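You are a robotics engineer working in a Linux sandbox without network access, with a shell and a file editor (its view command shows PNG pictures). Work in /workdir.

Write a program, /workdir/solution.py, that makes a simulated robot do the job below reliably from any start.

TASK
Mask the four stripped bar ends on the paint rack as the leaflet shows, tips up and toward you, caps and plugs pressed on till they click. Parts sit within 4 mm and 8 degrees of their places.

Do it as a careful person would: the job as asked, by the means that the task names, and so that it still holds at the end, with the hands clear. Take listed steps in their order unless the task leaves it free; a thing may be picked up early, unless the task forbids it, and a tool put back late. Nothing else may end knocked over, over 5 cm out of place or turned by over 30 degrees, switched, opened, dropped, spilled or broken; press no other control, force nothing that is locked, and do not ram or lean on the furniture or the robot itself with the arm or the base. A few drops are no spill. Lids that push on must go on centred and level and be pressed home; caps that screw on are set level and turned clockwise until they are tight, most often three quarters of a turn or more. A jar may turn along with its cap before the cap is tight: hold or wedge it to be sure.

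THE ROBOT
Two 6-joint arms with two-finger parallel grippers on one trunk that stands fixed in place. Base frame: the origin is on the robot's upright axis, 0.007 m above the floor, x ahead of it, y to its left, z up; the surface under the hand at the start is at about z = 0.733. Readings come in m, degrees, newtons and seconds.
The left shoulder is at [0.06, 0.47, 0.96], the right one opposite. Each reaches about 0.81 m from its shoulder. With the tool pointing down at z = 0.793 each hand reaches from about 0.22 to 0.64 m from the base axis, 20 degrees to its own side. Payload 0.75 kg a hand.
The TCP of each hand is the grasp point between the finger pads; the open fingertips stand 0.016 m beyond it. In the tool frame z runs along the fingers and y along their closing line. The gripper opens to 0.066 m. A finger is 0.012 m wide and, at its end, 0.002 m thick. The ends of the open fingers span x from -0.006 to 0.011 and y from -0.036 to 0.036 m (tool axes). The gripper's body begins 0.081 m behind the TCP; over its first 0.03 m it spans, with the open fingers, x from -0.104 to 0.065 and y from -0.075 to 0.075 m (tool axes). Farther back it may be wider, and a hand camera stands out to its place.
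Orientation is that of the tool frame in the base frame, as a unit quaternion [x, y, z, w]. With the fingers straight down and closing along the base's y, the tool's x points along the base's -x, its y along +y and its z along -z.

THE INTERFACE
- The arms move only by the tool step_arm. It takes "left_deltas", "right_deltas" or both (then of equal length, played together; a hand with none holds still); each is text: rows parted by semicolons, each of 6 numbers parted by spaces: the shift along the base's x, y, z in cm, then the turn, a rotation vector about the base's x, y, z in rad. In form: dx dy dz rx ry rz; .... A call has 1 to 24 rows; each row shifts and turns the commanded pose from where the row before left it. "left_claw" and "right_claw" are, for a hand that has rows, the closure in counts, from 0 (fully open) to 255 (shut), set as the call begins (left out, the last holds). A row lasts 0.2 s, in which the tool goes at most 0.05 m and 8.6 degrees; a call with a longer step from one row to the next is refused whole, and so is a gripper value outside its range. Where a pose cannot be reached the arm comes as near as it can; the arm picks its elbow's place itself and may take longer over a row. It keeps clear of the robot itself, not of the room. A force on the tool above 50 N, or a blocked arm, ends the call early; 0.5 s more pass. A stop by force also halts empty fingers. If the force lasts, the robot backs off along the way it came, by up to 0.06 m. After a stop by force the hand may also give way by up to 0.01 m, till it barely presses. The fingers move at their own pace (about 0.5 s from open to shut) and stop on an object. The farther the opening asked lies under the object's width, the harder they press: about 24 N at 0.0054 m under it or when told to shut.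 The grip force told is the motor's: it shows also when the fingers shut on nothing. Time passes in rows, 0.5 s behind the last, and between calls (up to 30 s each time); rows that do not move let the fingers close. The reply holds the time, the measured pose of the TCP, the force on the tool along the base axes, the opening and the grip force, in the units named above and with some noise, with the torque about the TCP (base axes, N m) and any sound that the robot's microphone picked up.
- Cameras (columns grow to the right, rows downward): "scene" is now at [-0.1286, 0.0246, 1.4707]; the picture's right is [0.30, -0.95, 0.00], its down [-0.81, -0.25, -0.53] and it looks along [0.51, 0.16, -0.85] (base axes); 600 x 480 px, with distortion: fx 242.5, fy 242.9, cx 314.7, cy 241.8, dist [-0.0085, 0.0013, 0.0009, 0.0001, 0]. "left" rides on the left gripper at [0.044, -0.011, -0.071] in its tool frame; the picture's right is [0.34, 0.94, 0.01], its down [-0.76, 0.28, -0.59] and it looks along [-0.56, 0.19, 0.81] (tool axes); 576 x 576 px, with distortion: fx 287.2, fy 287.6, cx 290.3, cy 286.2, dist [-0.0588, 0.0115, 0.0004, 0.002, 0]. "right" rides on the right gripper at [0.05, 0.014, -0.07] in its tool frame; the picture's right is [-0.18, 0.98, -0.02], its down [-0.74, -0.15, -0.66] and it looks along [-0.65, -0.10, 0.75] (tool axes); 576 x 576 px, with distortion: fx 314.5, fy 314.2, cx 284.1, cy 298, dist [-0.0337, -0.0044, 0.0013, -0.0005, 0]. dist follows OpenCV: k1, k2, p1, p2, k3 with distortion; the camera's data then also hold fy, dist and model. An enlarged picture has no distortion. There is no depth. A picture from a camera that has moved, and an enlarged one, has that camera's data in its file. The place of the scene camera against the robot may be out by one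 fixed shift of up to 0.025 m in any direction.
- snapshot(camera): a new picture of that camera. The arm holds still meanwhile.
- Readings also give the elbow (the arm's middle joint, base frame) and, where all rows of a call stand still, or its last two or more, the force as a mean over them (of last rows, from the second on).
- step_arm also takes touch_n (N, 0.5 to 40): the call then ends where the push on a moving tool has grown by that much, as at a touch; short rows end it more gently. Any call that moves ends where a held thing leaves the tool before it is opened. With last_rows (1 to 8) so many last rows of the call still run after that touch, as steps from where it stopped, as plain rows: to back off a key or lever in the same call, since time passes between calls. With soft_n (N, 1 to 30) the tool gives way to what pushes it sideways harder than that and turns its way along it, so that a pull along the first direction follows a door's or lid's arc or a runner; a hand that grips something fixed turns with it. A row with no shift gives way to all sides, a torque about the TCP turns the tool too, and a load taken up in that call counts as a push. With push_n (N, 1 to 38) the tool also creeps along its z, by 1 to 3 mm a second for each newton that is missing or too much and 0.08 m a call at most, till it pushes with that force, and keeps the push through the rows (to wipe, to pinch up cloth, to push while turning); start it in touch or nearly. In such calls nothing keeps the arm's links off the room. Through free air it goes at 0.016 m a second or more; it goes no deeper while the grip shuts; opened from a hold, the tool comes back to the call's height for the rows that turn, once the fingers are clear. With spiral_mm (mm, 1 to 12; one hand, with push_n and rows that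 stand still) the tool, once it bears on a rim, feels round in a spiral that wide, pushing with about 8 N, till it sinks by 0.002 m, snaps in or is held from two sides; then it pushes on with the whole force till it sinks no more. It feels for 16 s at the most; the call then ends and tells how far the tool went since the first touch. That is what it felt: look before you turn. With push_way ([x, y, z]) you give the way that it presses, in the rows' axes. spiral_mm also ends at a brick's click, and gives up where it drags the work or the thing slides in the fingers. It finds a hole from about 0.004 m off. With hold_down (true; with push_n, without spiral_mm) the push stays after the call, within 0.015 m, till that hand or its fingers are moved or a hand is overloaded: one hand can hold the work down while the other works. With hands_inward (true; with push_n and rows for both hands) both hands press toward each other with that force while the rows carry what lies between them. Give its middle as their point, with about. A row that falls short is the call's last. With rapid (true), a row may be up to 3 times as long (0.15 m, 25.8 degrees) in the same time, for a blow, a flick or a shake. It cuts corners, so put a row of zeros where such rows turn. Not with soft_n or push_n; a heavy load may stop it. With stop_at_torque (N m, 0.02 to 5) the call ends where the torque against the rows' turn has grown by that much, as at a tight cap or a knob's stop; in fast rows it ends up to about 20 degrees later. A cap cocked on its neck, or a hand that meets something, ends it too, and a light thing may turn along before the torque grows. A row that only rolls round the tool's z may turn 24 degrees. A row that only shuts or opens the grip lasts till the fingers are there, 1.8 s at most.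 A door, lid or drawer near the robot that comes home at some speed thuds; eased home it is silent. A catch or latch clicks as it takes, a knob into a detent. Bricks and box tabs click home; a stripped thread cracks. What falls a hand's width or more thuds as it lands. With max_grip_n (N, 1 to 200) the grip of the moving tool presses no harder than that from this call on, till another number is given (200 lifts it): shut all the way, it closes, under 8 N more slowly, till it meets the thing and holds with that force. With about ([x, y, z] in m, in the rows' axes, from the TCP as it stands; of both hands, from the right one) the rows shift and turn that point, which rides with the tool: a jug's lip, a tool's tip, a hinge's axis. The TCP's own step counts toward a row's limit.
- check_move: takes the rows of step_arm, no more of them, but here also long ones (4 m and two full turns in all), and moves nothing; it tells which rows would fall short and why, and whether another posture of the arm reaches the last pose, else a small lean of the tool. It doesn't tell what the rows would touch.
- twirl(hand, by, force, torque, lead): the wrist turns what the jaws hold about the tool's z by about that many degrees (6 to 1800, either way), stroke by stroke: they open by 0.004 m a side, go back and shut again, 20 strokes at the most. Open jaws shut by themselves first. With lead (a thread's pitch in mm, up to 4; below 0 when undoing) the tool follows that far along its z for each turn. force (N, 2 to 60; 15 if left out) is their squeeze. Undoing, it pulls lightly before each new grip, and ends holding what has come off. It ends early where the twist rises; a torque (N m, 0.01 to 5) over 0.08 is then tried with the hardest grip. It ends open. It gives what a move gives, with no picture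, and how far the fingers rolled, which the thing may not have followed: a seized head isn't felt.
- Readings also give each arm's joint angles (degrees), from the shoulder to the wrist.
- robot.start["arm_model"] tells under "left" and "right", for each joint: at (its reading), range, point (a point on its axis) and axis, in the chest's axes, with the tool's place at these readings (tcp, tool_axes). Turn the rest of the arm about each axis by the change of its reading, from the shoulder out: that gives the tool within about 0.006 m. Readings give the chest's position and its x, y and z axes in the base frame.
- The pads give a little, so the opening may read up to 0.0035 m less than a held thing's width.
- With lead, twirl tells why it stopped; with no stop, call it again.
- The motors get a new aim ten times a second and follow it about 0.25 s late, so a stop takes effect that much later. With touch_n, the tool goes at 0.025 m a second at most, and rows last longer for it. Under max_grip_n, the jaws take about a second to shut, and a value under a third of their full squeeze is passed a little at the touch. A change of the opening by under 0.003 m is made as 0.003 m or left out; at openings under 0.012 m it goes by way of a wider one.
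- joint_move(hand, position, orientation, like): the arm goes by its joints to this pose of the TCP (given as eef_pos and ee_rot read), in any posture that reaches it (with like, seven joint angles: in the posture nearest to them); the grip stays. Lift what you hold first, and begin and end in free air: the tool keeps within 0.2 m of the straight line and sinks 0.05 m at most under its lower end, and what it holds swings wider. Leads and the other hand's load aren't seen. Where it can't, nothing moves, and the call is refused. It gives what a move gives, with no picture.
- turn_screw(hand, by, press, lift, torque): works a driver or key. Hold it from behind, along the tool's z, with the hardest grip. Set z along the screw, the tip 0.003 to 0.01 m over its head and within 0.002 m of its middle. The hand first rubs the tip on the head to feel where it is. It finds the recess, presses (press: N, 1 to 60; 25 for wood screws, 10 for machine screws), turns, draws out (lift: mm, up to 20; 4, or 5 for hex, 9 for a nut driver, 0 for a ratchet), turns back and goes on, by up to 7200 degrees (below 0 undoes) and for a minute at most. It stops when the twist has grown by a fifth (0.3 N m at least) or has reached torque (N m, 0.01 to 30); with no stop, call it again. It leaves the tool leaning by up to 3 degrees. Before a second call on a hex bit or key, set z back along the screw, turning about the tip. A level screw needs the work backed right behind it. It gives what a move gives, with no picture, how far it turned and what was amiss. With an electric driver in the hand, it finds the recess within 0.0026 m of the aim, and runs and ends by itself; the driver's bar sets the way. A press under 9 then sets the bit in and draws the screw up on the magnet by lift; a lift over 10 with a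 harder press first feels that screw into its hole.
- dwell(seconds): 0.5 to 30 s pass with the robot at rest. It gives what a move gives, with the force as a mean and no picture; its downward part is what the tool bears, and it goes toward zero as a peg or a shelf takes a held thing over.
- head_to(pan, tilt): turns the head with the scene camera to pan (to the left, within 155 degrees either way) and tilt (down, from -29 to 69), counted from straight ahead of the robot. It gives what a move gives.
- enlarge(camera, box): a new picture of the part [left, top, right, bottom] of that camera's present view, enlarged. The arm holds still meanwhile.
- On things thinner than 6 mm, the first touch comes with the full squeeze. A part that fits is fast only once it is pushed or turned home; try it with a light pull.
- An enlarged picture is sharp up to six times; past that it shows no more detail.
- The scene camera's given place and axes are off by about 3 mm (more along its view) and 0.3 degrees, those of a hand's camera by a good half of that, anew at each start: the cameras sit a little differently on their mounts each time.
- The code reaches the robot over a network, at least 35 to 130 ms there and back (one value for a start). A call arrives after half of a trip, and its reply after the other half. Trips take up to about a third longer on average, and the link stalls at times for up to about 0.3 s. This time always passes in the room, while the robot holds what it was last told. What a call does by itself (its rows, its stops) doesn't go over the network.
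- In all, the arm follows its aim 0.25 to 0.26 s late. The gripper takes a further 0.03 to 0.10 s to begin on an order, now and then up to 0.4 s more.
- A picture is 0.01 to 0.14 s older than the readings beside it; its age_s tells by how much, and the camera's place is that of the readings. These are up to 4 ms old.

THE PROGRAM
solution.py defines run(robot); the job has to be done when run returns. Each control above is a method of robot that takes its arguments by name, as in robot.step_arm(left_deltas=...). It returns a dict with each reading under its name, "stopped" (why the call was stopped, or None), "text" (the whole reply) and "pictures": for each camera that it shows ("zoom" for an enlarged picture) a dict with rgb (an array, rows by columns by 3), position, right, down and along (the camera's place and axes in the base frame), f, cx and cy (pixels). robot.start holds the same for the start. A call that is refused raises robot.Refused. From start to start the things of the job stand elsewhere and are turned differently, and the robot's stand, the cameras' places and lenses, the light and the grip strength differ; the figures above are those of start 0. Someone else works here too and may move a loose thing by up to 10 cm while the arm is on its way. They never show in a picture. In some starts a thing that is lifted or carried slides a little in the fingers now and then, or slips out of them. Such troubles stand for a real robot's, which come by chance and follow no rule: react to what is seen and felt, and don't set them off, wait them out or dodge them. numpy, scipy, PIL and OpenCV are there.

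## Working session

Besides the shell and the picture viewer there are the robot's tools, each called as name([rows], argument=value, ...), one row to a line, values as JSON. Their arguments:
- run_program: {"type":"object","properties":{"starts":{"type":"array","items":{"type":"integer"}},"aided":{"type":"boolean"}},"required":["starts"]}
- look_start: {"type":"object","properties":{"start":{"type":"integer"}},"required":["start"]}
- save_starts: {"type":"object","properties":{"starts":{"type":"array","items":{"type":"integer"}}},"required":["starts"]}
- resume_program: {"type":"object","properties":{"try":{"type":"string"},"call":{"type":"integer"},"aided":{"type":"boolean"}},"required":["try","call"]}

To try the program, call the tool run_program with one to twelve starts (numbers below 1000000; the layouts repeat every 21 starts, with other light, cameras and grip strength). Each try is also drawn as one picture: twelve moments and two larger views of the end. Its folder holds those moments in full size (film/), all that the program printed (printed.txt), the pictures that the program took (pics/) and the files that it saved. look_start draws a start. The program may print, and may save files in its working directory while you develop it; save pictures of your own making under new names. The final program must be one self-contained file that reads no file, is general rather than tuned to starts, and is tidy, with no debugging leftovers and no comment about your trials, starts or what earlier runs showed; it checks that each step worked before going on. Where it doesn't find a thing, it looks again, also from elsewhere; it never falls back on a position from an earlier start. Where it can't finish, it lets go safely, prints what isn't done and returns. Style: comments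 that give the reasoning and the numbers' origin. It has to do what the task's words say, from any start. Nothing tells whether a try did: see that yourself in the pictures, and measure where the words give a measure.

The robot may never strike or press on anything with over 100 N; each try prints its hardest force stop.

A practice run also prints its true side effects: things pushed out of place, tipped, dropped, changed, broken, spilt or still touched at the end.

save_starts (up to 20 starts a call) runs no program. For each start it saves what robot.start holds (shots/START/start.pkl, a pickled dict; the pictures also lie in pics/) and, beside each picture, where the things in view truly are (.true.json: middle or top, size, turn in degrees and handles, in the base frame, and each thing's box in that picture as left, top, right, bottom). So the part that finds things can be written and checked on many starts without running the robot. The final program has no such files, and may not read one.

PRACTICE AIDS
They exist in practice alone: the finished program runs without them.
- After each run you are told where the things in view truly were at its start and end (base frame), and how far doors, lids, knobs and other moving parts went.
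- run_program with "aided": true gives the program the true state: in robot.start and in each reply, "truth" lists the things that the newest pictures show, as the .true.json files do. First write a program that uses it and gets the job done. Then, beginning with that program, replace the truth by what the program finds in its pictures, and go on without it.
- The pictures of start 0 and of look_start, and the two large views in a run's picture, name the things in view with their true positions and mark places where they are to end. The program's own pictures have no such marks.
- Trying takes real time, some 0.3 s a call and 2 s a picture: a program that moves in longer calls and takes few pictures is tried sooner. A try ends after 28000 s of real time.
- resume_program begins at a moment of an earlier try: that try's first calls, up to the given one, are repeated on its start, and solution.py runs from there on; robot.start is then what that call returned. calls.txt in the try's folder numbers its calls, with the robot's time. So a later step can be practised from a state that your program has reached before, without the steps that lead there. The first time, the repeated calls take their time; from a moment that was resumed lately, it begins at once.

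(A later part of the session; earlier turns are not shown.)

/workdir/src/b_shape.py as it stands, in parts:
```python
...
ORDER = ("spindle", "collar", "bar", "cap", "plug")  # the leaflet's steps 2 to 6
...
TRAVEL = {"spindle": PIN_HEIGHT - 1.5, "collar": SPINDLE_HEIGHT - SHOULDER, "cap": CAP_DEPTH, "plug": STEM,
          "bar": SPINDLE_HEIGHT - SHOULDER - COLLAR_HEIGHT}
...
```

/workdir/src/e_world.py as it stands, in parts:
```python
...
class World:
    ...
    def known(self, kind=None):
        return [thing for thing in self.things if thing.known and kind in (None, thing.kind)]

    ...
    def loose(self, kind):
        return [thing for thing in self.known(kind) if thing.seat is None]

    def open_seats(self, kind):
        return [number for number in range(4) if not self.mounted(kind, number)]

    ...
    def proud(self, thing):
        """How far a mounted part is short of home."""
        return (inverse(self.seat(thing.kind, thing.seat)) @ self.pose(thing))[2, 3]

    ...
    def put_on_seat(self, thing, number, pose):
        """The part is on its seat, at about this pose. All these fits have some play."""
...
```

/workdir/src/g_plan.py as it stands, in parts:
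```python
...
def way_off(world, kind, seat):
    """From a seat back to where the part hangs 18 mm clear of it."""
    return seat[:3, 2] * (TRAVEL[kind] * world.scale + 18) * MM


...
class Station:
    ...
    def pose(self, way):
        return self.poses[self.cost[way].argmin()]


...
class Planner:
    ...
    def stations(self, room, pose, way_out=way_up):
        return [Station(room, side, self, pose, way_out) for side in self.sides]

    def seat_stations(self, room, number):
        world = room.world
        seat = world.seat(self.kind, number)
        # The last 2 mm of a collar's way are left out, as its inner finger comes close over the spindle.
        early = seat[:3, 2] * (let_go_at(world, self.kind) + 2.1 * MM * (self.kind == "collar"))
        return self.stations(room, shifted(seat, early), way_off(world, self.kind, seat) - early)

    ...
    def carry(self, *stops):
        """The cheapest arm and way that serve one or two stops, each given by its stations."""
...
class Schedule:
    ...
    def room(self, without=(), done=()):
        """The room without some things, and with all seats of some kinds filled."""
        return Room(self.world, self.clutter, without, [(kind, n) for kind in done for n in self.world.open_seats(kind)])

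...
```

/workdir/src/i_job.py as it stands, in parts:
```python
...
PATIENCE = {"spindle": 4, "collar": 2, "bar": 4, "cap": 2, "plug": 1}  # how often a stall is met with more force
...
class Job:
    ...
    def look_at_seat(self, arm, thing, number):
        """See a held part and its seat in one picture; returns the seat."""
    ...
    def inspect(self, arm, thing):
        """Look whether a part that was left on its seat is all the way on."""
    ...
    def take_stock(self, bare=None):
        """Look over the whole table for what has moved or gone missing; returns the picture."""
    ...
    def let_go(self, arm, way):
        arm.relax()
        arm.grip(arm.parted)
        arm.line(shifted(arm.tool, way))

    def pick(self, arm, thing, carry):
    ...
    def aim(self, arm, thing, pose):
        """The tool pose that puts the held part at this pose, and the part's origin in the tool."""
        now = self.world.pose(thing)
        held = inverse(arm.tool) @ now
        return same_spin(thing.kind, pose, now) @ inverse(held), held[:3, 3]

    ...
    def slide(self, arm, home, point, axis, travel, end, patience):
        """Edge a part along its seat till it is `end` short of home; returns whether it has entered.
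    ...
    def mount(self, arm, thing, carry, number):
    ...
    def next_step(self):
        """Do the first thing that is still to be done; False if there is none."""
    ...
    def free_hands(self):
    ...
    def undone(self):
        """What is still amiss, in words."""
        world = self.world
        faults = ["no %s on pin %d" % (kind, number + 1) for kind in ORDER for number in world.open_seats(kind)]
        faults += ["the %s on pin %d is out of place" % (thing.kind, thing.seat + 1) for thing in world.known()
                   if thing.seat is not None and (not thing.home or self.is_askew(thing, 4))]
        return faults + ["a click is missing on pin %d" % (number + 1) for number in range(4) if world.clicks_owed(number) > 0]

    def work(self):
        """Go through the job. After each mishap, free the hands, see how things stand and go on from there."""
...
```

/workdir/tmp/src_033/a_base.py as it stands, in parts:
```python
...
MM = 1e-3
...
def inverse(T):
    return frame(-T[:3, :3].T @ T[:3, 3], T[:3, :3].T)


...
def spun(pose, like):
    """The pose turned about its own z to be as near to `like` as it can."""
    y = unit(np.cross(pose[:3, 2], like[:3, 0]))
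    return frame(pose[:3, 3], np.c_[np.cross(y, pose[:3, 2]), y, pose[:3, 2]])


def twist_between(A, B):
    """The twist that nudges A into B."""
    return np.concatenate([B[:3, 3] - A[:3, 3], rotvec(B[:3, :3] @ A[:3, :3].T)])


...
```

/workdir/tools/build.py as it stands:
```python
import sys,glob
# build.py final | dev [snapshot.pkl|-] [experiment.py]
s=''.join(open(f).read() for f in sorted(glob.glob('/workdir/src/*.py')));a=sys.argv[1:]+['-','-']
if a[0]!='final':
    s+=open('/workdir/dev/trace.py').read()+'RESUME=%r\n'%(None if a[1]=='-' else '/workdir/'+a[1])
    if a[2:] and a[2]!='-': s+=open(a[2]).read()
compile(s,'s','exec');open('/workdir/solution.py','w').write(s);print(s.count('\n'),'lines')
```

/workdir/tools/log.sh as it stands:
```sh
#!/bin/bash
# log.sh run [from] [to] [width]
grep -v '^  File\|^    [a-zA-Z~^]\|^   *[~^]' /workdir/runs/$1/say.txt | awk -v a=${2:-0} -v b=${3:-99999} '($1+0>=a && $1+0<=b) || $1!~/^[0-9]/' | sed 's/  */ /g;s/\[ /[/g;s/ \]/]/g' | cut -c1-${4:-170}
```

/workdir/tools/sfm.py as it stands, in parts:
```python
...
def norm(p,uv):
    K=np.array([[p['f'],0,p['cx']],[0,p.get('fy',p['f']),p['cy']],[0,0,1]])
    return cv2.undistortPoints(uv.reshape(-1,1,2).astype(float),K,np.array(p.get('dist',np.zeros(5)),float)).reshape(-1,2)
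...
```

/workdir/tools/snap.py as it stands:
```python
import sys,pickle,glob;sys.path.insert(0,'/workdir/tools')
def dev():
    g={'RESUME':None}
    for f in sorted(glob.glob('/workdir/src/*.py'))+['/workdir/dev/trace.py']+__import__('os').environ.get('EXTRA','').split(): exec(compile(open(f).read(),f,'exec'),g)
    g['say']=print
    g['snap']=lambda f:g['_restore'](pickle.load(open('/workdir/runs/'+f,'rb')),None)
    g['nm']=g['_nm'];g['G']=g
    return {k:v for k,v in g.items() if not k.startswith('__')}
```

resume_program(try="033_start240", call=434)

```text
start 240: the program ran to its end; ended at 809 s after 31 calls; force stops 0; side effects: none; picture: runs/035_start240/film.png
truly, at the start (base frame, m): wooden spindle middle [0.423, 0.294, 0.776], turned 132.0 degrees; masking collar middle [0.702, 0.25, 0.745], turned -99.0 degrees; stripped bar end middle [0.56, 0.275, 0.761], turned 157.0 degrees; wooden spindle middle [0.43, 0.131, 0.776], turned 147.0 degrees; masking collar middle [0.518, 0.077, 0.745], turned -67.0 degrees; stripped bar end middle [0.49, -0.151, 0.761], turned 171.0 degrees; wooden spindle middle [0.504, -0.096, 0.776], turned 162.0 degrees; masking collar middle [0.453, 0.042, 0.745], turned 162.0 degrees; stripped bar end middle [0.328, 0.184, 0.761], turned -90.0 degrees; wooden spindle middle [0.365, -0.011, 0.776], turned -173.0 degrees; masking collar middle [0.277, -0.008, 0.745], turned -15.0 degrees; stripped bar end middle [0.512, -0.215, 0.761], turned 169.0 degrees; masking cap middle [0.422, -0.036, 0.748], turned 180.0 degrees; masking plug middle [0.616, 0.15, 0.758], turned 72.0 degrees; masking cap middle [0.633, 0.045, 0.748], turned 21.0 degrees; masking plug middle [0.575, 0.17, 0.758], turned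 -72.0 degrees
truly, at the end (base frame, m): wooden spindle middle [0.589, 0.099, 0.793], turned -84.0 degrees; masking collar middle [0.58, 0.039, 0.792], turned -91.0 degrees; stripped bar end middle [0.546, 0.106, 0.816], turned 172.0 degrees; wooden spindle middle [0.58, 0.039, 0.793], turned -17.0 degrees; masking collar middle [0.59, 0.099, 0.792], turned -80.0 degrees; stripped bar end middle [0.517, -0.074, 0.815], turned 171.0 degrees; wooden spindle middle [0.569, -0.021, 0.793], turned 140.0 degrees; masking collar middle [0.57, -0.02, 0.792], turned 127.0 degrees; stripped bar end middle [0.328, 0.184, 0.761], turned -90.0 degrees; wooden spindle middle [0.56, -0.081, 0.794], turned 170.0 degrees; masking collar middle [0.56, -0.081, 0.792], turned 3.0 degrees; stripped bar end middle [0.526, -0.014, 0.816], turned 172.0 degrees; masking cap middle [0.422, -0.036, 0.748], turned 180.0 degrees; masking plug middle [0.614, 0.151, 0.758], turned 71.0 degrees; masking cap middle [0.634, 0.042, 0.748], turned 13.0 degrees; masking plug middle [0.573, 0.171, 0.758], turned -72.0 degrees
[(1, True, 1.3), (0, True, 1.6), (3, True, 1.9)]
```

```bash
cd /workdir && tools/log.sh 035_start240 434 600 170 | grep -v "sight\|see \|travel\|settle" | head -50
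```

```text
 434 0.0 PLAN (bar3,carry(right 1.2 pitch 16 from [0.566 -0.185 0.741] to [0.562 -0.082 0.796]),0) cpu 2.9
 434 0.0 pick right bar3 carry(right 1.2 pitch 16 from [0.566 -0.185 0.741] to [0.562 -0.082 0.796])
 437 772.0 line [0.5171 -0.1969 0.7643] [-5.2 -1.9 -4.] [-0.4 0.8 0.1] F [-8.3 -4.1 6.3] w 31.7/0.0
 441 777.0 grip 13.7 F [2.3 2.2 2.9] w 20.7/19.8
 442 779.5 line [0.518 -0.2023 0.809] [-0.6 -1.8 -2.1] [-0.4 0.4 -0.2] F [-0.2 0.6 -9.] w 20.7/20.3
 443 779.5 held bar3 [-40.9 -1.6 37.2] [-0. -0.3 0.] w 20.7
 443 779.5 mount right bar3 carry(right 1.2 pitch 16 from [0.566 -0.185 0.741] to [0.562 -0.082 0.796]) 0
 445 783.5 held bar3 [-40.6 -1.6 37.] [0. -0.3 -0.] w 20.7
 446 785.8 line [0.5129 -0.0762 0.8614] [-1. -1.8 -2.] [-0.4 0.1 -0.] F [-2.6 -1.7 1.7] w 20.7/19.8
 448 787.1 held bar3 [-40.5 -1.6 37.] [0.1 -0.2 -0.] w 20.7
 454 795.1 slide 34.5/0.6 29.2/0.6 28.1/1.0 25.1/0.3 24.7/0.7
 455 795.1 held bar3 [-40.5 -1.6 36.9] [0. -0.3 -0.] w 20.7
 461 804.0 slide 20.4/0.5 17.8/1.2 7.8/1.8 1.8/1.4 1.8/1.3 0.2/1.3*
 463 806.5 grip 31.7 F [5.8 5. 1.5] w 31.7/0.1
 464 809.2 line [0.5113 -0.0771 0.8705] [0.4 1.4 2.9] [0.3 -0.3 0.1] F [3.3 3.8 -6.7] w 31.7/0.1
 465 809.2 inspect bar3 proud 1.6 home True owed 0 skew [0.3]
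 465 809.2 END cpu 6 real 48
```

```bash
cd /workdir && cat > tmp/xbar.py <<'E'
def experiment(J):
    W=J.world;J.tries.update(ORDER);S=J.schedule;pl=S.planners['bar']
    place,number=TARGET
    t=min(W.loose('bar'),key=lambda t:np.linalg.norm(W.pose(t)[:2,3]-place))
    c=pl.carry(pl.stations(S.room([t]),W.pose(t)),pl.seat_stations(S.room(),number))
    J.pick(J.arms[c.side],t,c);J.mount(J.arms[c.side],t,c,number)
    for _ in range(5):
        print([(t.seat,t.home,float(round(W.proud(t)/MM,1))) for t in W.known('bar') if t.seat is not None])
        if all(t.home for t in W.known('bar') if t.seat is not None): break
        try: J.next_step()
        except Mishap as e: print(e);J.free_hands();J.take_stock()
E
(cat tmp/xbar.py; echo "TARGET=(.33,.225),2") > tmp/x.py; python tools/build.py dev runs/033_start240/s0434.pkl tmp/x.py; grep -h -B0 "PLAN" runs/027_start302/say.txt | awk '$1>=400 && $1<=470' | cut -c1-140;  grep -h "PLAN" runs/027_start304/say.txt | awk '$1>=340 && $1<=400' | cut -c1-140
```

```text
2878 lines
 405  694.6  PLAN (bar2,carry(right 1.1 pitch 16 from [ 0.581 -0.253  0.737] to [ 0.581 -0.102  0.794]),0) cpu 0.3
 422  719.6  PLAN (bar2,carry(right 1.2 pitch 8 from [ 0.588 -0.277  0.737] to [ 0.581 -0.102  0.794]),0) cpu 0.4
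 431  734.9  PLAN (bar3,carry(right 1.6 pitch -16 from [ 0.594 -0.2    0.737] to [ 0.581 -0.102  0.794]),0) cpu 0.3
 357  576.0  PLAN (bar0,carry(left 2.7 pitch -32 from [0.4   0.24  0.745] to [0.608 0.002 0.798]),2) cpu 0.7
```

resume_program(try="033_start240", call=434)

```text
start 240: the program ran to its end; ended at 803 s after 26 calls; force stops 0; side effects: none; picture: runs/036_start240/film.png
truly, at the start (base frame, m): wooden spindle middle [0.423, 0.294, 0.776], turned 132.0 degrees; masking collar middle [0.702, 0.25, 0.745], turned -99.0 degrees; stripped bar end middle [0.56, 0.275, 0.761], turned 157.0 degrees; wooden spindle middle [0.43, 0.131, 0.776], turned 147.0 degrees; masking collar middle [0.518, 0.077, 0.745], turned -67.0 degrees; stripped bar end middle [0.49, -0.151, 0.761], turned 171.0 degrees; wooden spindle middle [0.504, -0.096, 0.776], turned 162.0 degrees; masking collar middle [0.453, 0.042, 0.745], turned 162.0 degrees; stripped bar end middle [0.328, 0.184, 0.761], turned -90.0 degrees; wooden spindle middle [0.365, -0.011, 0.776], turned -173.0 degrees; masking collar middle [0.277, -0.008, 0.745], turned -15.0 degrees; stripped bar end middle [0.512, -0.215, 0.761], turned 169.0 degrees; masking cap middle [0.422, -0.036, 0.748], turned 180.0 degrees; masking plug middle [0.616, 0.15, 0.758], turned 72.0 degrees; masking cap middle [0.633, 0.045, 0.748], turned 21.0 degrees; masking plug middle [0.575, 0.17, 0.758], turned -72.0 degrees
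truly, at the end (base frame, m): wooden spindle middle [0.589, 0.099, 0.793], turned -84.0 degrees; masking collar middle [0.58, 0.039, 0.792], turned -90.0 degrees; stripped bar end middle [0.546, 0.106, 0.816], turned 172.0 degrees; wooden spindle middle [0.579, 0.039, 0.793], turned -17.0 degrees; masking collar middle [0.59, 0.099, 0.792], turned -80.0 degrees; stripped bar end middle [0.522, -0.193, 0.761], turned -168.0 degrees; wooden spindle middle [0.569, -0.021, 0.793], turned 140.0 degrees; masking collar middle [0.57, -0.02, 0.792], turned 127.0 degrees; stripped bar end middle [0.536, 0.046, 0.816], turned 172.0 degrees; wooden spindle middle [0.56, -0.081, 0.793], turned 170.0 degrees; masking collar middle [0.56, -0.081, 0.792], turned 3.0 degrees; stripped bar end middle [0.526, -0.014, 0.816], turned 172.0 degrees; masking cap middle [0.422, -0.036, 0.748], turned 180.0 degrees; masking plug middle [0.614, 0.151, 0.758], turned 71.0 degrees; masking cap middle [0.634, 0.042, 0.748], turned 13.0 degrees; masking plug middle [0.573, 0.171, 0.758], turned -72.0 degrees
[(1, True, 1.7), (3, True, 0.8), (2, True, 0.9)]
```

```bash
cd /workdir && tools/log.sh 036_start240 434 600 170 | grep -v "sight\|see \|travel\|settle" | head -50
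```

```text
 434 0.0 pick left bar1 carry(left 1.5 pitch -24 from [0.33 0.225 0.741] to [0.581 0.038 0.796])
 437 769.5 line [0.3279 0.168 0.7617] [-1.7 0.8 -0.8] [0.4 0.1 -0.3] F [-7.7 11.2 5.4] w 31.7/0.0
 439 772.5 grip 13.7 F [0.9 -3.1 4.5] w 20.6/19.8
 440 774.9 line [0.3222 0.1684 0.8051] [1.1 -0.9 -0.7] [-0.2 0.2 0.1] F [6.5 -8.8 -7.] w 20.6/19.6
 441 774.9 held bar1 [43.5 -1.9 43.] [0.9 -0.6 0.4] w 20.6
 441 774.9 mount left bar1 carry(left 1.5 pitch -24 from [0.33 0.225 0.741] to [0.581 0.038 0.796]) 2
 444 782.2 held bar1 [43.4 -2.2 43.5] [1.7 -0.7 0.7] w 20.6
 445 784.7 line [0.5246 0.0487 0.8579] [-0.5 -1.2 0.6] [-0.1 -0. -0.] F [6.2 -5.9 3.5] w 20.6/19.5
 446 784.7 held bar1 [42.8 -2.2 44.6] [2. -1.6 0.9] w 20.6
 452 792.9 slide 31.8/0.3 25.8/1.1 24.1/0.5
 453 792.9 held bar1 [42.5 -2.1 45.] [2.1 -1.9 1.] w 20.6
 457 798.5 slide 16.9/0.4 7.7/1.0 3.3/1.1 -0.7/1.0
 458 800.1 grip 31.7 F [4.1 -3.9 0.9] w 31.6/0.1
 459 802.8 line [0.5238 0.0484 0.8673] [-0.6 0.9 0.5] [-0.1 0.1 0.3] F [-1.8 1.5 -8.] w 31.6/0.0
 460 802.8 inspect bar1 proud 0.9 home True owed 0 skew [0.4]
 460 802.8 END cpu 4 real 39
```

```bash
cd /workdir && cat tools/replay.py tools/rep.py; ls data/rep; ls data/rep/033_start240 | grep "04[3-8]" | tr '\n' ' '
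```

```text
# replay.py run : feeds the logged replies through the run's own solution.py; dumps data/rep/run/iNNNN.pkl (state before each inspect/take_stock/look_at_held) and colour samples
import sys,os,pickle,json,glob,shutil,cv2,numpy as np
def pic(f):
    d=json.load(open(f[:-3]+'json'));d['rgb']=cv2.imread(f)[:,:,::-1].copy();return d
class Play:
    class Refused(Exception): pass
    def __init__(s,run,n=0):
        s.d='/workdir/runs/'+run;s.L=pickle.load(open(s.d+'/log.pkl','rb'));s.n=n
        f=s.d+'/start.pkl';s.start=pickle.load(open(f if os.path.exists(f) else '/workdir/shots/%s/start.pkl'%run.split('start')[1],'rb'))
    def __getattr__(s,name):
        def f(**k):
            if s.n>=len(s.L): raise KeyboardInterrupt('end of log')
            nm,kk,r=s.L[s.n];s.n+=1
            if nm!=name: raise KeyboardInterrupt('diverged at %d %s/%s'%(s.n,nm,name))
            if name not in('enlarge','snapshot'): return dict(r,pictures={})
            F=sorted(glob.glob(s.d+'/pics/*.png'),key=lambda p:int(os.path.basename(p).split('_')[0]));p=F[-1-sum(l[0] in('enlarge','snapshot') for l in s.L[s.n:])]
            return dict(r,pictures={os.path.basename(p)[:-4].split('_')[1]:pic(p)})
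        return f
if __name__=='__main__':
    run=sys.argv[1];g={};exec(compile(open('/workdir/runs/%s/solution.py'%run).read(),'sol','exec'),g)
    out='/workdir/data/rep/'+run;shutil.rmtree(out,True);os.makedirs(out);os.chdir(out);g['_overlay']=lambda *a:None;D=g['_D'];J=g['Job'];W=g['World'];cols=[]
    def hook(name):
        f=getattr(J,name)
        def h(s,*a,**k):
            S=g['_snap'](s);S['args']=[x.side if isinstance(x,g['Arm']) else s.world.things.index(x) if isinstance(x,g['Thing']) else x for x in a];pickle.dump(S,open('%s%04d.pkl'%(name,D.n),'wb'));return f(s,*a,**k)
        setattr(J,name,h)
    for n in('inspect','take_stock','look_at_held','look_at_swing'): hook(n)
    ab=W.absorb
    def absorb(s,p,ss):
        r=ab(s,p,ss)
        for t,si in r.items():
            if t.kind in g['ORDER']:
                P=t.shape.skin[::7];P=g['apply'](si.pose,P[~t.shape.hides(g['inverse'](si.pose)[:3,3],P)]);px=p.project(P[p.shows(P,t)])
                if len(px): cols.append((t.kind,p.camera,D.n,si.quality,g['sample'](p.smooth,px)))
        return r
    W.absorb=absorb
    try: g['run'](Play(run))
    except KeyboardInterrupt as e: print(e)
    pickle.dump(cols,open('cols.pkl','wb'));print(run,D.n)
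# offline: J,args=at('020_start7','inspect0479') -> Job with the current code, fed by the recorded try
import sys,os,pickle,glob;sys.path.insert(0,'/workdir/tools')
from snap import *
from replay import Play
G=dev()['G'];globals().update({k:v for k,v in G.items() if not k.startswith('_')})
os.makedirs('/workdir/tmp/o',exist_ok=True);os.chdir('/workdir/tmp/o')
def quiet(): G['say']=lambda *a:None;G['_overlay']=lambda *a:None
def at(run,name):
    f='/workdir/data/rep/%s/%s.pkl'%(run,name);S=pickle.load(open(f if os.path.exists(f) else '/workdir/runs/%s/%s.pkl'%(run,name),'rb'));J=G['_restore'](S,Play(run,S['n']))
    return J,[J.arms[a] if isinstance(a,str) else J.world.things[a] if isinstance(a,int) else a for a in S.get('args',[])]
020_start0
020_start1
020_start2
020_start4
020_start5
020_start6
020_start7
020_start8
025_start213
025_start214
025_start222
027_start300
027_start301
027_start302
027_start304
027_start309
027_start310
028_start230
028_start231
028_start232
028_start233
028_start234
028_start235
028_start236
028_start237
028_start238
028_start239
033_start240
033_start241
033_start242
033_start243
033_start245
033_start246
033_start247
inspect0471.pkl look_at_held0044.pkl look_at_held0440.pkl look_at_held0443.pkl look_at_held0446.pkl look_at_held0459.pkl look_at_swing0474.pkl s0434.pkl take_stock0488.pkl 
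```

```bash
cd /workdir && cat > tmp/xslide.py <<'E'
def experiment(J):
    W=J.world;J.tries.update(ORDER)
    t=[t for t in W.known() if t.hand][0];arm=J.arms[t.hand];number=W.at_pin;kind=t.kind
    arm.wary=False
    seat=J.look_at_seat(arm,t,number);axis=seat[:3,2]
    home,point=J.aim(arm,t,seat)
    J.slide(arm,home,point,axis,TRAVEL[kind]*W.scale*MM,0,PATIENCE[kind])
    seat=J.look_at_seat(arm,t,number);print('proud in hand',(inverse(seat)@W.pose(t))[:3,3].round(4),twist_between(seat,W.pose(t))[3:].round(3))
    W.put_on_seat(t,number,spun(W.seat(kind,number),W.pose(t)))
    J.let_go(arm,way_off(W,kind,seat));J.inspect(arm,t)
    for _ in range(5):
        print([(t.seat,t.home,float(round(W.proud(t)/MM,1))) for t in W.known('bar') if t.seat is not None])
        if all(t.home for t in W.known('bar') if t.seat is not None): break
        try: J.next_step()
        except Mishap as e: print(e);J.free_hands();J.take_stock()
E
python tools/build.py dev data/rep/033_start240/look_at_held0459.pkl tmp/xslide.py; ls data/rep/027_start302 | grep "04[3-6]" | tr '\n' ' '; ls data/rep/027_start304 | grep "03[5-9]" | tr '\n' ' '; tools/log.sh 027_start302 431 480 150 | grep "slide\|inspect"; tools/log.sh 027_start304 357 410 150 | grep "slide\|inspect"
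```

```text
2881 lines
inspect0465.pkl look_at_held0439.pkl look_at_held0441.pkl look_at_held0443.pkl look_at_held0453.pkl look_at_swing0467.pkl s0431.pkl inspect0389.pkl look_at_held0038.pkl look_at_held0350.pkl look_at_held0352.pkl look_at_held0364.pkl look_at_held0366.pkl look_at_held0368.pkl look_at_held0376.pkl look_at_swing0391.pkl s0357.pkl  453 776.4 slide 34.4/1.6 32.4/1.4 30.4/0.8 26.5/0.4 26.4/0.4 26.5/0.6* 25.1/0.7*
 462 790.2 slide 20.3/1.4 17.4/2.3 17.4/2.6 17.1/2.4* 16.1/2.4* 15.3/2.5* 14.7/2.5* 13.9/2.8*
 466 795.0 inspect bar3 proud 16.4 home False owed 0 skew [-1.0]
 376 606.0 slide 29.4/0.5 25.4/1.4 24.3/0.8
 386 621.1 slide 13.8/1.0 12.8/1.7 10.3/2.7* 10.0/3.1* 9.2/3.4* 7.3/2.5* 7.2/2.6* 6.5/2.6* 5.6/2.4*
 390 625.9 inspect bar0 proud 11.6 home False owed 0 skew [0.6]
 403 648.6 slide 6.5/1.3 2.3/1.0 2.0/1.2 0.3/0.4*
 407 653.3 inspect bar0 proud 0.7 home True owed 0 skew [-1.2]
```

resume_program(try="033_start240", call=459)

```text
start 240: the program ran to its end; ended at 827 s after 13 calls; force stops 0; side effects: none; picture: runs/037_start240/film.png
truly, at the start (base frame, m): wooden spindle middle [0.423, 0.294, 0.776], turned 132.0 degrees; masking collar middle [0.702, 0.25, 0.745], turned -99.0 degrees; stripped bar end middle [0.56, 0.275, 0.761], turned 157.0 degrees; wooden spindle middle [0.43, 0.131, 0.776], turned 147.0 degrees; masking collar middle [0.518, 0.077, 0.745], turned -67.0 degrees; stripped bar end middle [0.49, -0.151, 0.761], turned 171.0 degrees; wooden spindle middle [0.504, -0.096, 0.776], turned 162.0 degrees; masking collar middle [0.453, 0.042, 0.745], turned 162.0 degrees; stripped bar end middle [0.328, 0.184, 0.761], turned -90.0 degrees; wooden spindle middle [0.365, -0.011, 0.776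], turned -173.0 degrees; masking collar middle [0.277, -0.008, 0.745], turned -15.0 degrees; stripped bar end middle [0.512, -0.215, 0.761], turned 169.0 degrees; masking cap middle [0.422, -0.036, 0.748], turned 180.0 degrees; masking plug middle [0.616, 0.15, 0.758], turned 72.0 degrees; masking cap middle [0.633, 0.045, 0.748], turned 21.0 degrees; masking plug middle [0.575, 0.17, 0.758], turned -72.0 degrees
truly, at the end (base frame, m): wooden spindle middle [0.589, 0.099, 0.793], turned -84.0 degrees; masking collar middle [0.58, 0.039, 0.792], turned -89.0 degrees; stripped bar end middle [0.546, 0.106, 0.816], turned 172.0 degrees; wooden spindle middle [0.579, 0.039, 0.794], turned -16.0 degrees; masking collar middle [0.59, 0.099, 0.792], turned -80.0 degrees; stripped bar end middle [0.522, -0.193, 0.761], turned -168.0 degrees; wooden spindle middle [0.569, -0.021, 0.793], turned 140.0 degrees; masking collar middle [0.57, -0.02, 0.792], turned 127.0 degrees; stripped bar end middle [0.536, 0.046, 0.816], turned 172.0 degrees; wooden spindle middle [0.56, -0.081, 0.793], turned 170.0 degrees; masking collar middle [0.56, -0.081, 0.792], turned 3.0 degrees; stripped bar end middle [0.526, -0.014, 0.816], turned 172.0 degrees; masking cap middle [0.422, -0.036, 0.748], turned 180.0 degrees; masking plug middle [0.614, 0.151, 0.758], turned 71.0 degrees; masking cap middle [0.634, 0.042, 0.748], turned 13.0 degrees; masking plug middle [0.573, 0.171, 0.758], turned -72.0 degrees
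proud in hand [ 0.0002 -0.      0.0018] [0.025 0.01  0.002]
[(1, True, 1.9), (3, True, 1.8), (2, True, 0.5)]
```

```bash
cd /workdir && tools/log.sh 037_start240 434 600 170 | grep -v "sight\|see \|travel\|settle" | head -50
```

```text
 460 0.0 held bar1 [43.4 -2. 41.] [0.8 1. 0.] w 20.6
 467 820.3 slide 17.7/0.7 15.0/1.0 13.2/1.5 11.0/1.8 10.9/3.0 3.6/1.2* 0.6/1.1*
 468 820.3 held bar1 [44.5 -2.3 40.1] [2. 2. 0.4] w 20.6
 470 823.9 grip 31.7 F [-2.5 1.4 1.3] w 31.6/0.1
 471 826.6 line [0.5254 0.0483 0.8682] [1.4 -1.9 3.2] [-0.5 -0.4 0.2] F [-1.8 1.5 -8.] w 31.6/0.0
 472 826.6 inspect bar1 proud 0.5 home True owed 0 skew [0.4]
 472 826.6 END cpu 2 real 23
```

```bash
cd /workdir && python tools/build.py dev data/rep/027_start302/look_at_held0453.pkl tmp/xslide.py
```

```text
2881 lines
```

resume_program(try="027_start302", call=453)

```text
start 302: the program ran to its end; ended at 792 s after 13 calls; force stops 1, the hardest at 50 N; side effects: none; picture: runs/038_start302/film.png
truly, at the start (base frame, m): wooden spindle middle [0.374, -0.019, 0.773], turned 139.0 degrees; masking collar middle [0.63, -0.054, 0.74], turned -25.0 degrees; stripped bar end middle [0.532, 0.158, 0.757], turned 8.0 degrees; wooden spindle middle [0.373, 0.061, 0.773], turned 153.0 degrees; masking collar middle [0.354, 0.105, 0.74], turned -103.0 degrees; stripped bar end middle [0.287, -0.067, 0.757], turned -87.0 degrees; wooden spindle middle [0.465, -0.15, 0.773], turned -60.0 degrees; masking collar middle [0.506, -0.347, 0.74], turned -12.0 degrees; stripped bar end middle [0.543, -0.211, 0.757], turned 177.0 degrees; wooden spindle middle [0.404, -0.33, 0.773], turned 93.0 degrees; masking collar middle [0.484, 0.074, 0.74], turned -145.0 degrees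; stripped bar end middle [0.529, -0.275, 0.757], turned -167.0 degrees; masking cap middle [0.306, 0.128, 0.744], turned -16.0 degrees; masking plug middle [0.461, 0.224, 0.755], turned 164.0 degrees; masking cap middle [0.321, 0.234, 0.744], turned -166.0 degrees; masking plug middle [0.508, 0.221, 0.755], turned 110.0 degrees
truly, at the end (base frame, m): wooden spindle middle [0.573, 0.013, 0.791], turned -67.0 degrees; masking collar middle [0.575, -0.051, 0.789], turned 54.0 degrees; stripped bar end middle [0.532, 0.158, 0.757], turned 8.0 degrees; wooden spindle middle [0.572, 0.076, 0.791], turned 150.0 degrees; masking collar middle [0.573, 0.013, 0.79], turned -4.0 degrees; stripped bar end middle [0.528, 0.012, 0.814], turned -179.0 degrees; wooden spindle middle [0.575, -0.051, 0.791], turned -94.0 degrees; masking collar middle [0.576, -0.115, 0.79], turned 60.0 degrees; stripped bar end middle [0.53, -0.115, 0.814], turned -178.0 degrees; wooden spindle middle [0.576, -0.114, 0.791], turned 152.0 degrees; masking collar middle [0.572, 0.076, 0.789], turned -120.0 degrees; stripped bar end middle [0.53, -0.294, 0.751], turned 125.0 degrees; masking cap middle [0.306, 0.128, 0.744], turned -16.0 degrees; masking plug middle [0.461, 0.224, 0.755], turned 164.0 degrees; masking cap middle [0.321, 0.234, 0.744], turned -166.0 degrees; masking plug middle [0.508, 0.221, 0.755], turned 110.0 degrees
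proud in hand [0.0005 0.0001 0.0001] [-0.007  0.036  0.002]
[(0, True, -0.1), (2, True, 1.3)]
```

```bash
cd /workdir && tools/log.sh 038_start302 434 600 170 | grep -v "sight\|see \|travel\|settle" | head -50; python tools/build.py dev data/rep/027_start304/look_at_held0376.pkl tmp/xslide.py
```

```text
 454 0.0 held bar3 [50.9 -0.2 37.4] [-0.4 -1.2 -0.5] w 21.5
 461 786.8 slide 19.4/1.1 15.1/1.0 15.1/1.3 7.2/1.3* 1.3/1.5* 1.2/1.5* 0.1/0.4*
 462 786.8 held bar3 [51. -0.2 37.4] [-0.5 -1.2 -0.5] w 21.5
 464 789.4 grip 32.5 F [-4.7 -3.7 1.3] w 32.5/0.1
 465 792.0 line [0.5226 -0.1049 0.8694] [3.4 2.6 2.6] [0.5 -0.9 0.2] F [4.7 5.1 -6.5] w 32.5/0.0
 466 792.0 inspect bar3 proud -0.1 home True owed 0 skew [-0.0]
 466 792.0 END cpu 2 real 23
2881 lines
```

resume_program(try="027_start304", call=376)

```text
start 304: the program ran to its end; ended at 656 s after 35 calls; force stops 0; side effects: none; picture: runs/039_start304/film.png
truly, at the start (base frame, m): wooden spindle middle [0.412, 0.151, 0.782], turned -177.0 degrees; masking collar middle [0.443, 0.037, 0.751], turned 112.0 degrees; stripped bar end middle [0.532, 0.147, 0.767], turned 9.0 degrees; wooden spindle middle [0.401, 0.249, 0.782], turned 162.0 degrees; masking collar middle [0.529, 0.076, 0.751], turned 114.0 degrees; stripped bar end middle [0.351, -0.048, 0.767], turned 75.0 degrees; wooden spindle middle [0.453, -0.325, 0.782], turned -164.0 degrees; masking collar middle [0.404, -0.042, 0.751], turned 0.0 degrees; stripped bar end middle [0.555, -0.198, 0.767], turned 178.0 degrees; wooden spindle middle [0.402, -0.183, 0.782], turned -59.0 degrees; masking collar middle [0.565, -0.064, 0.751], turned 80.0 degrees; stripped bar end middle [0.557, -0.291, 0.767], turned 173.0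 degrees; masking cap middle [0.487, -0.046, 0.755], turned 33.0 degrees; masking plug middle [0.638, 0.23, 0.765], turned 173.0 degrees; masking cap middle [0.505, 0.266, 0.755], turned 40.0 degrees; masking plug middle [0.594, 0.223, 0.765], turned 77.0 degrees
truly, at the end (base frame, m): wooden spindle middle [0.613, 0.062, 0.799], turned -96.0 degrees; masking collar middle [0.617, -0.117, 0.798], turned 70.0 degrees; stripped bar end middle [0.571, 0.001, 0.821], turned -177.0 degrees; wooden spindle middle [0.614, 0.003, 0.799], turned 3.0 degrees; masking collar middle [0.613, 0.062, 0.798], turned 79.0 degrees; stripped bar end middle [0.351, -0.048, 0.767], turned 75.0 degrees; wooden spindle middle [0.616, -0.057, 0.799], turned -62.0 degrees; masking collar middle [0.614, 0.003, 0.798], turned -52.0 degrees; stripped bar end middle [0.555, -0.199, 0.767], turned 178.0 degrees; wooden spindle middle [0.617, -0.116, 0.799], turned -27.0 degrees; masking collar middle [0.615, -0.056, 0.798], turned 121.0 degrees; stripped bar end middle [0.557, -0.291, 0.767], turned 173.0 degrees; masking cap middle [0.369, 0.09, 0.755], turned 51.0 degrees; masking plug middle [0.638, 0.23, 0.765], turned 173.0 degrees; masking cap middle [0.505, 0.266, 0.755], turned 40.0 degrees; masking plug middle [0.594, 0.223, 0.765], turned 77.0 degrees
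proud in hand [ 0.0011 -0.0002  0.0071] [ 0.002 -0.072  0.014]
[(2, np.False_, 6.4)]
[(2, True, 0.4)]
```

```bash
cd /workdir && tools/log.sh 039_start304 300 600 170 | grep -v "sight\|see \|travel\|settle" | head -50
```

```text
 377 0.0 held bar0 [38.3 -3.5 48.7] [-0.2 -0.7 -0.3] w 20.0
 387 620.1 slide 15.6/0.5 8.3/0.7 6.3/2.2 5.8/2.8 3.5/2.7* 2.3/3.6* 1.6/3.7* 1.7/3.1* 1.0/2.9* 0.6/2.8*
 388 620.1 held bar0 [42.8 -3.3 43.2] [-0. -0. 0.] w 19.9
 390 623.0 grip 31.4 F [-14.1 14.2 2.] w 30.9/0.1
 391 625.6 line [0.5498 0.0026 0.8729] [1.9 -0.8 0.7] [-0.2 -0.3 0.2] F [2.8 -1.9 -6.9] w 30.9/0.1
 392 625.6 inspect bar0 proud 6.4 home False owed 0 skew [1.0]
 392 625.6 reseat bar0
 395 634.1 line [0.5507 0.0093 0.8163] [0.7 1.5 0.1] [0. -0.3 -0.2] F [-12.5 9.5 6.5] w 30.9/0.0
 399 639.5 grip 18.3 F [-2.9 2.9 1.8] w 20.4/10.1
 400 641.1 line [0.551 0.0084 0.818] [0.9 -0.4 -0.7] [0.1 -0.5 0.1] F [-7.5 3.6 5.3] w 20.4/10.2
 407 651.0 slide 5.5/0.5 3.4/0.5 2.2/0.2 2.0/0.4 1.2/0.7* 1.0/1.1* 0.8/0.3*
 409 653.4 grip 31.3 F [-8.9 5.1 5.2] w 31.4/0.1
 410 655.8 line [0.5576 0.0501 0.8244] [0.7 -0.3 -0.1] [-0.2 -0.5 0.2] F [13.2 -9.6 -9.1] w 31.4/0.0
 411 655.8 inspect bar0 proud 0.4 home True owed 0 skew [-2.8]
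 411 655.8 END cpu 3 real 57
```

```bash
cd /workdir && ls data/rep/033_start247 | grep "0\(49\|5[0-2]\)" | tr '\n' ' '; ls runs/033_start247 | grep "^s0[45]" | tr '\n' ' '; tools/log.sh 033_start247 485 530 150 | grep -v "sight\|see \|travel\|settle" | head -30; cat > tmp/xkind.py <<'E'
def experiment(J):
    W=J.world;J.tries.update(ORDER)
    for a in J.arms.values(): a.wary=False
    class Done(Exception): pass
    ns=J.next_step;n=[0]
    def step():
        n[0]+=1
        if n[0]>STEPS or (not W.open_seats(KIND) and all(t.home for t in W.known(KIND))): raise Done
        return ns()
    J.next_step=step
    try: J.work()
    except Done: pass
    print(J.undone())
E
```

```text
inspect0500.pkl look_at_held0492.pkl look_at_held0517.pkl look_at_held0519.pkl look_at_held0521.pkl s0050.pkl s0509.pkl take_stock0501.pkl s0407.pkl s0434.pkl s0451.pkl s0476.pkl s0509.pkl s0591.pkl  486 846.4 held bar1 [45. -0.7 40.5] [1.2 0. -0.1] w 20.3
 487 848.8 line [0.5083 0.0841 0.8605] [-1.4 0.5 -0.8] [0. 0.1 -0.] F [-1.2 2.1 2.6] w 20.3/32.2
 488 848.8 held bar1 [45.1 -0.7 40.6] [1.1 -0. -0.1] w 20.3
 492 854.1 slide 28.4/0.7 23.4/0.9
 493 854.1 held bar1 [44.9 -0.6 40.8] [0.9 -0.4 -0.2] w 20.3
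 497 859.5 slide 15.3/0.7 9.2/0.8 4.5/0.7 0.7/1.1
 499 861.9 grip 31.2 F [-3.9 4.5 2.] w 31.1/0.0
 500 864.5 line [0.5074 0.082 0.8721] [1.4 -1.2 1.6] [0. -0.1 0.2] F [-1.7 3.3 -9.1] w 31.1/0.0
 501 864.5 inspect bar1 proud 1.7 home True owed 0 skew [1.2]
 501 864.5 take_stock
 501 864.5 overview
 509 874.1 search_by_hand ..
 509 874.1 PLAN (cap3,carry(left 1.2 pitch 24 from [0.417 -0.016 0.748] to [0.564 0.09 0.826]),1) cpu 0.3
 509 874.1 pick left cap3 carry(left 1.2 pitch 24 from [0.417 -0.016 0.748] to [0.564 0.09 0.826])
 513 884.2 line [0.4163 -0.0163 0.806] [1.9 0.7 -1.8] [-0.2 0.3 0.4] F [2.9 -6.1 4.5] w 41.3/0.0
 514 886.6 line [0.4163 -0.0163 0.771] [1.2 1.8 -0.6] [0.3 0.2 0.1] F [3.2 -4.8 4.] w 41.3/0.1
 516 889.6 grip 28.6 F [0. 1.7 1.8] w 29.4/9.5
 517 891.9 line [0.4164 -0.0169 0.8158] [-0.5 -0.8 0.7] [-0. 0.1 -0.] F [-2.4 3.5 -8.4] w 29.4/9.5
 518 891.9 held cap3 [8.1 0.1 22.4] [0.3 0.9 -0.1] w 29.4
 518 891.9 mount left cap3 carry(left 1.2 pitch 24 from [0.417 -0.016 0.748] to [0.564 0.09 0.826]) 1
 520 895.5 held cap3 [7.9 0.1 22.9] [0.3 1. -0.2] w 29.4
 521 897.7 line [0.5614 0.0907 0.8659] [-0. -0.9 -0.6] [-0.3 0. -0.] F [4.7 -4.1 5.6] w 29.4/9.3
 522 897.7 held cap3 [7.5 0.3 23.4] [0.2 0.7 -0.1] w 29.4
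 527 905.5 slide 8.3/0.4 8.4/1.4 8.4/1.2* 7.9/1.9*
 529 908.5 line [0.561 0.0909 0.8683] [-0.2 1.9 -2.7] [0.2 0.5 0.] F [20.1 -14.9 -2.1] w 29.7/10.4
 530 910.1 line [0.561 0.0909 0.8683] [1.3 -0.9 1.7] [0. -0.3 0.] F [2.3 -1.4 -6.7] w 29.7/9.3
```

```bash
cd /workdir && (cat tmp/xkind.py; echo "KIND='plug';STEPS=40") > tmp/x.py; python tools/build.py dev runs/033_start247/s0509.pkl tmp/x.py
```

```text
2880 lines
```

resume_program(try="033_start247", call=509)

```text
start 247: the program ran to its end; ended at 1444 s after 370 calls; force stops 0; side effects: touch up pot was pushed out of place; picture: runs/040_start247/film.png
truly, at the start (base frame, m): wooden spindle middle [0.399, 0.188, 0.78], turned -155.0 degrees; masking collar middle [0.334, 0.406, 0.75], turned -172.0 degrees; stripped bar end middle [0.469, 0.35, 0.766], turned -171.0 degrees; wooden spindle middle [0.463, 0.13, 0.78], turned -29.0 degrees; masking collar middle [0.369, 0.311, 0.75], turned 154.0 degrees; stripped bar end middle [0.508, 0.289, 0.766], turned -168.0 degrees; wooden spindle middle [0.386, -0.215, 0.78], turned -112.0 degrees; masking collar middle [0.378, 0.104, 0.75], turned 57.0 degrees; stripped bar end middle [0.3, 0.033, 0.766], turned -85.0 degrees; wooden spindle middle [0.593, -0.197, 0.78], turned 131.0 degrees; masking collar middle [0.415, -0.128, 0.75], turned -14.0 degrees; stripped bar end middle [0.557, -0.144, 0.766], turned 169.0 degrees; masking cap middle [0.264, 0.303, 0.753], turned 144.0 degrees; masking plug middle [0.586, -0.047, 0.763], turned -178.0 degrees; masking cap middle [0.242, 0.352, 0.753], turned 141.0 degrees; masking plug middle [0.542, -0.044, 0.763], turned -154.0 degrees
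truly, at the end (base frame, m): wooden spindle middle [0.551, 0.209, 0.798], turned -143.0 degrees; masking collar middle [0.551, 0.209, 0.796], turned 119.0 degrees; stripped bar end middle [0.509, 0.203, 0.82], turned -172.0 degrees; wooden spindle middle [0.558, 0.149, 0.798], turned -23.0 degrees; masking collar middle [0.572, 0.031, 0.796], turned 107.0 degrees; stripped bar end middle [0.516, 0.145, 0.82], turned -174.0 degrees; wooden spindle middle [0.572, 0.03, 0.798], turned 50.0 degrees; masking collar middle [0.558, 0.149, 0.796], turned 71.0 degrees; stripped bar end middle [0.523, 0.084, 0.82], turned -173.0 degrees; wooden spindle middle [0.565, 0.09, 0.798], turned -122.0 degrees; stripped bar end middle [0.53, 0.026, 0.82], turned -174.0 degrees; masking cap middle [0.551, 0.209, 0.832], turned 160.0 degrees; masking plug middle [0.458, 0.019, 0.835], turned 144.0 degrees; masking cap middle [0.557, 0.149, 0.832], turned -114.0 degrees; masking cap middle [0.564, 0.09, 0.832], turned -129.0 degrees; masking plug middle [0.444, 0.137, 0.834], turned 127.0 degrees
Setback: the cap isn't where it was
Setback: the left arm was out of reach
Setback: the fingers met something on their way down
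[]
```

```bash
cd /workdir && tools/log.sh 040_start247 300 1600 150 | grep "PLAN\|MISHAP\|inspect\|!!\|END\|Error" | head -50
```

```text
 515 0.0 PLAN (cap3,carry(left 1.2 pitch 16 from [0.417 -0.016 0.748] to [0.557 0.149 0.826]),2) cpu 0.3
 518 882.9 MISHAP the cap isn't where it was
 526 890.0 PLAN (cap1,carry(left 1.3 pitch 0 from [0.264 0.303 0.747] to [0.551 0.209 0.826]),3) cpu 0.5
 550 926.2 inspect cap1 proud 1.3 home True owed 1 skew [0.1]
 564 942.3 !! None ['heard: snap']
 567 945.8 inspect cap1 proud -0.2 home True owed 0 skew [0.1]
 567 945.8 PLAN (cap0,carry(left 1.3 pitch 32 from [0.349 -0.1 0.747] to [0.564 0.09 0.826]),1) cpu 0.5
 592 979.9 inspect cap0 proud 0.7 home True owed 1 skew [1.2]
 606 996.0 !! None ['heard: snap']
 609 999.6 inspect cap0 proud -0.1 home True owed 0 skew [-0.1]
 609 999.6 PLAN (cap2,carry(left 1.7 pitch 32 from [0.243 0.353 0.747] to [0.557 0.149 0.826]),2) cpu 0.4
 613 1009.1 !! None ["left hand out of reach, approached as far as the arm can: row 6 (row 6: the arm would meet the robot's body; short by 0.007 m an
 613 1009.1 MISHAP the left arm was out of reach
 621 1015.6 PLAN (cap2,carry(left 2.2 pitch -40 from [0.243 0.353 0.747] to [0.557 0.149 0.826]),2) cpu 0.5
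 650 1057.2 inspect cap2 proud 2.1 home True owed 1 skew [-0.0]
 652 1062.5 inspect cap2 proud 1.8 home True owed 1 skew [0.1]
 664 1075.8 !! None ['heard: snap']
 667 1079.3 inspect cap2 proud 0.7 home True owed 0 skew [0.3]
 667 1079.3 PLAN (cap3,carry(left 4.3 pitch -132 from [0.416 -0.017 0.762] to [0.336 0.266 0.762]),None) cpu 7.0
 680 1111.5 PLAN (cap3,carry(left 1.9 pitch 48 from [0.337 0.266 0.762] to [0.571 0.031 0.826]),0) cpu 0.1
 704 1148.2 inspect cap3 proud 0.9 home True owed 1 skew [-2.1]
 725 1173.8 !! None ['heard: snap']
 728 1177.3 inspect cap3 proud 0.4 home True owed 0 skew [-1.3]
 728 1177.3 PLAN (plug0,carry(right 1.9 pitch 32 from [0.586 -0.046 0.751] to [0.469 0.021 0.83]),0) cpu 3.7
 751 1219.2 !! None ['heard: snap']
 755 1223.5 inspect plug0 proud 0.2 home True owed 0 skew [-0.4]
 755 1223.5 PLAN (plug1,carry(left 2.3 pitch 48 from [0.453 -0.038 0.751] to [0.449 0.197 0.828]),3) cpu 5.5
 782 1277.8 !! None ['heard: snap']
 786 1282.1 inspect plug1 proud -0.1 home True owed 0 skew [1.5]
 786 1282.1 PLAN (plug3,carry(right 2.3 pitch 24 from [0.542 -0.044 0.751] to [0.463 0.078 0.828]),1) cpu 4.9
 797 1314.4 MISHAP the fingers met something on their way down
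 804 1319.8 PLAN (plug3,carry(right 3.3 pitch 24 from [0.542 -0.044 0.752] to [0.463 0.078 0.828]),1) cpu 4.4
 826 1358.8 !! None ['heard: snap']
 830 1363.1 inspect plug3 proud -0.1 home True owed 0 skew [0.5]
 830 1363.1 PLAN (plug2,carry(right 3.0 pitch 40 from [0.498 -0.041 0.752] to [0.32 0.17 0.747]),None) cpu 3.7
 845 1394.4 PLAN (plug2,carry(left 1.2 pitch 8 from [0.321 0.169 0.747] to [0.456 0.138 0.828]),2) cpu 0.0
 875 1439.6 !! None ['heard: snap']
 879 1443.9 inspect plug2 proud 0.2 home True owed 0 skew [-0.5]
 879 1443.9 END cpu 49 real 538
```

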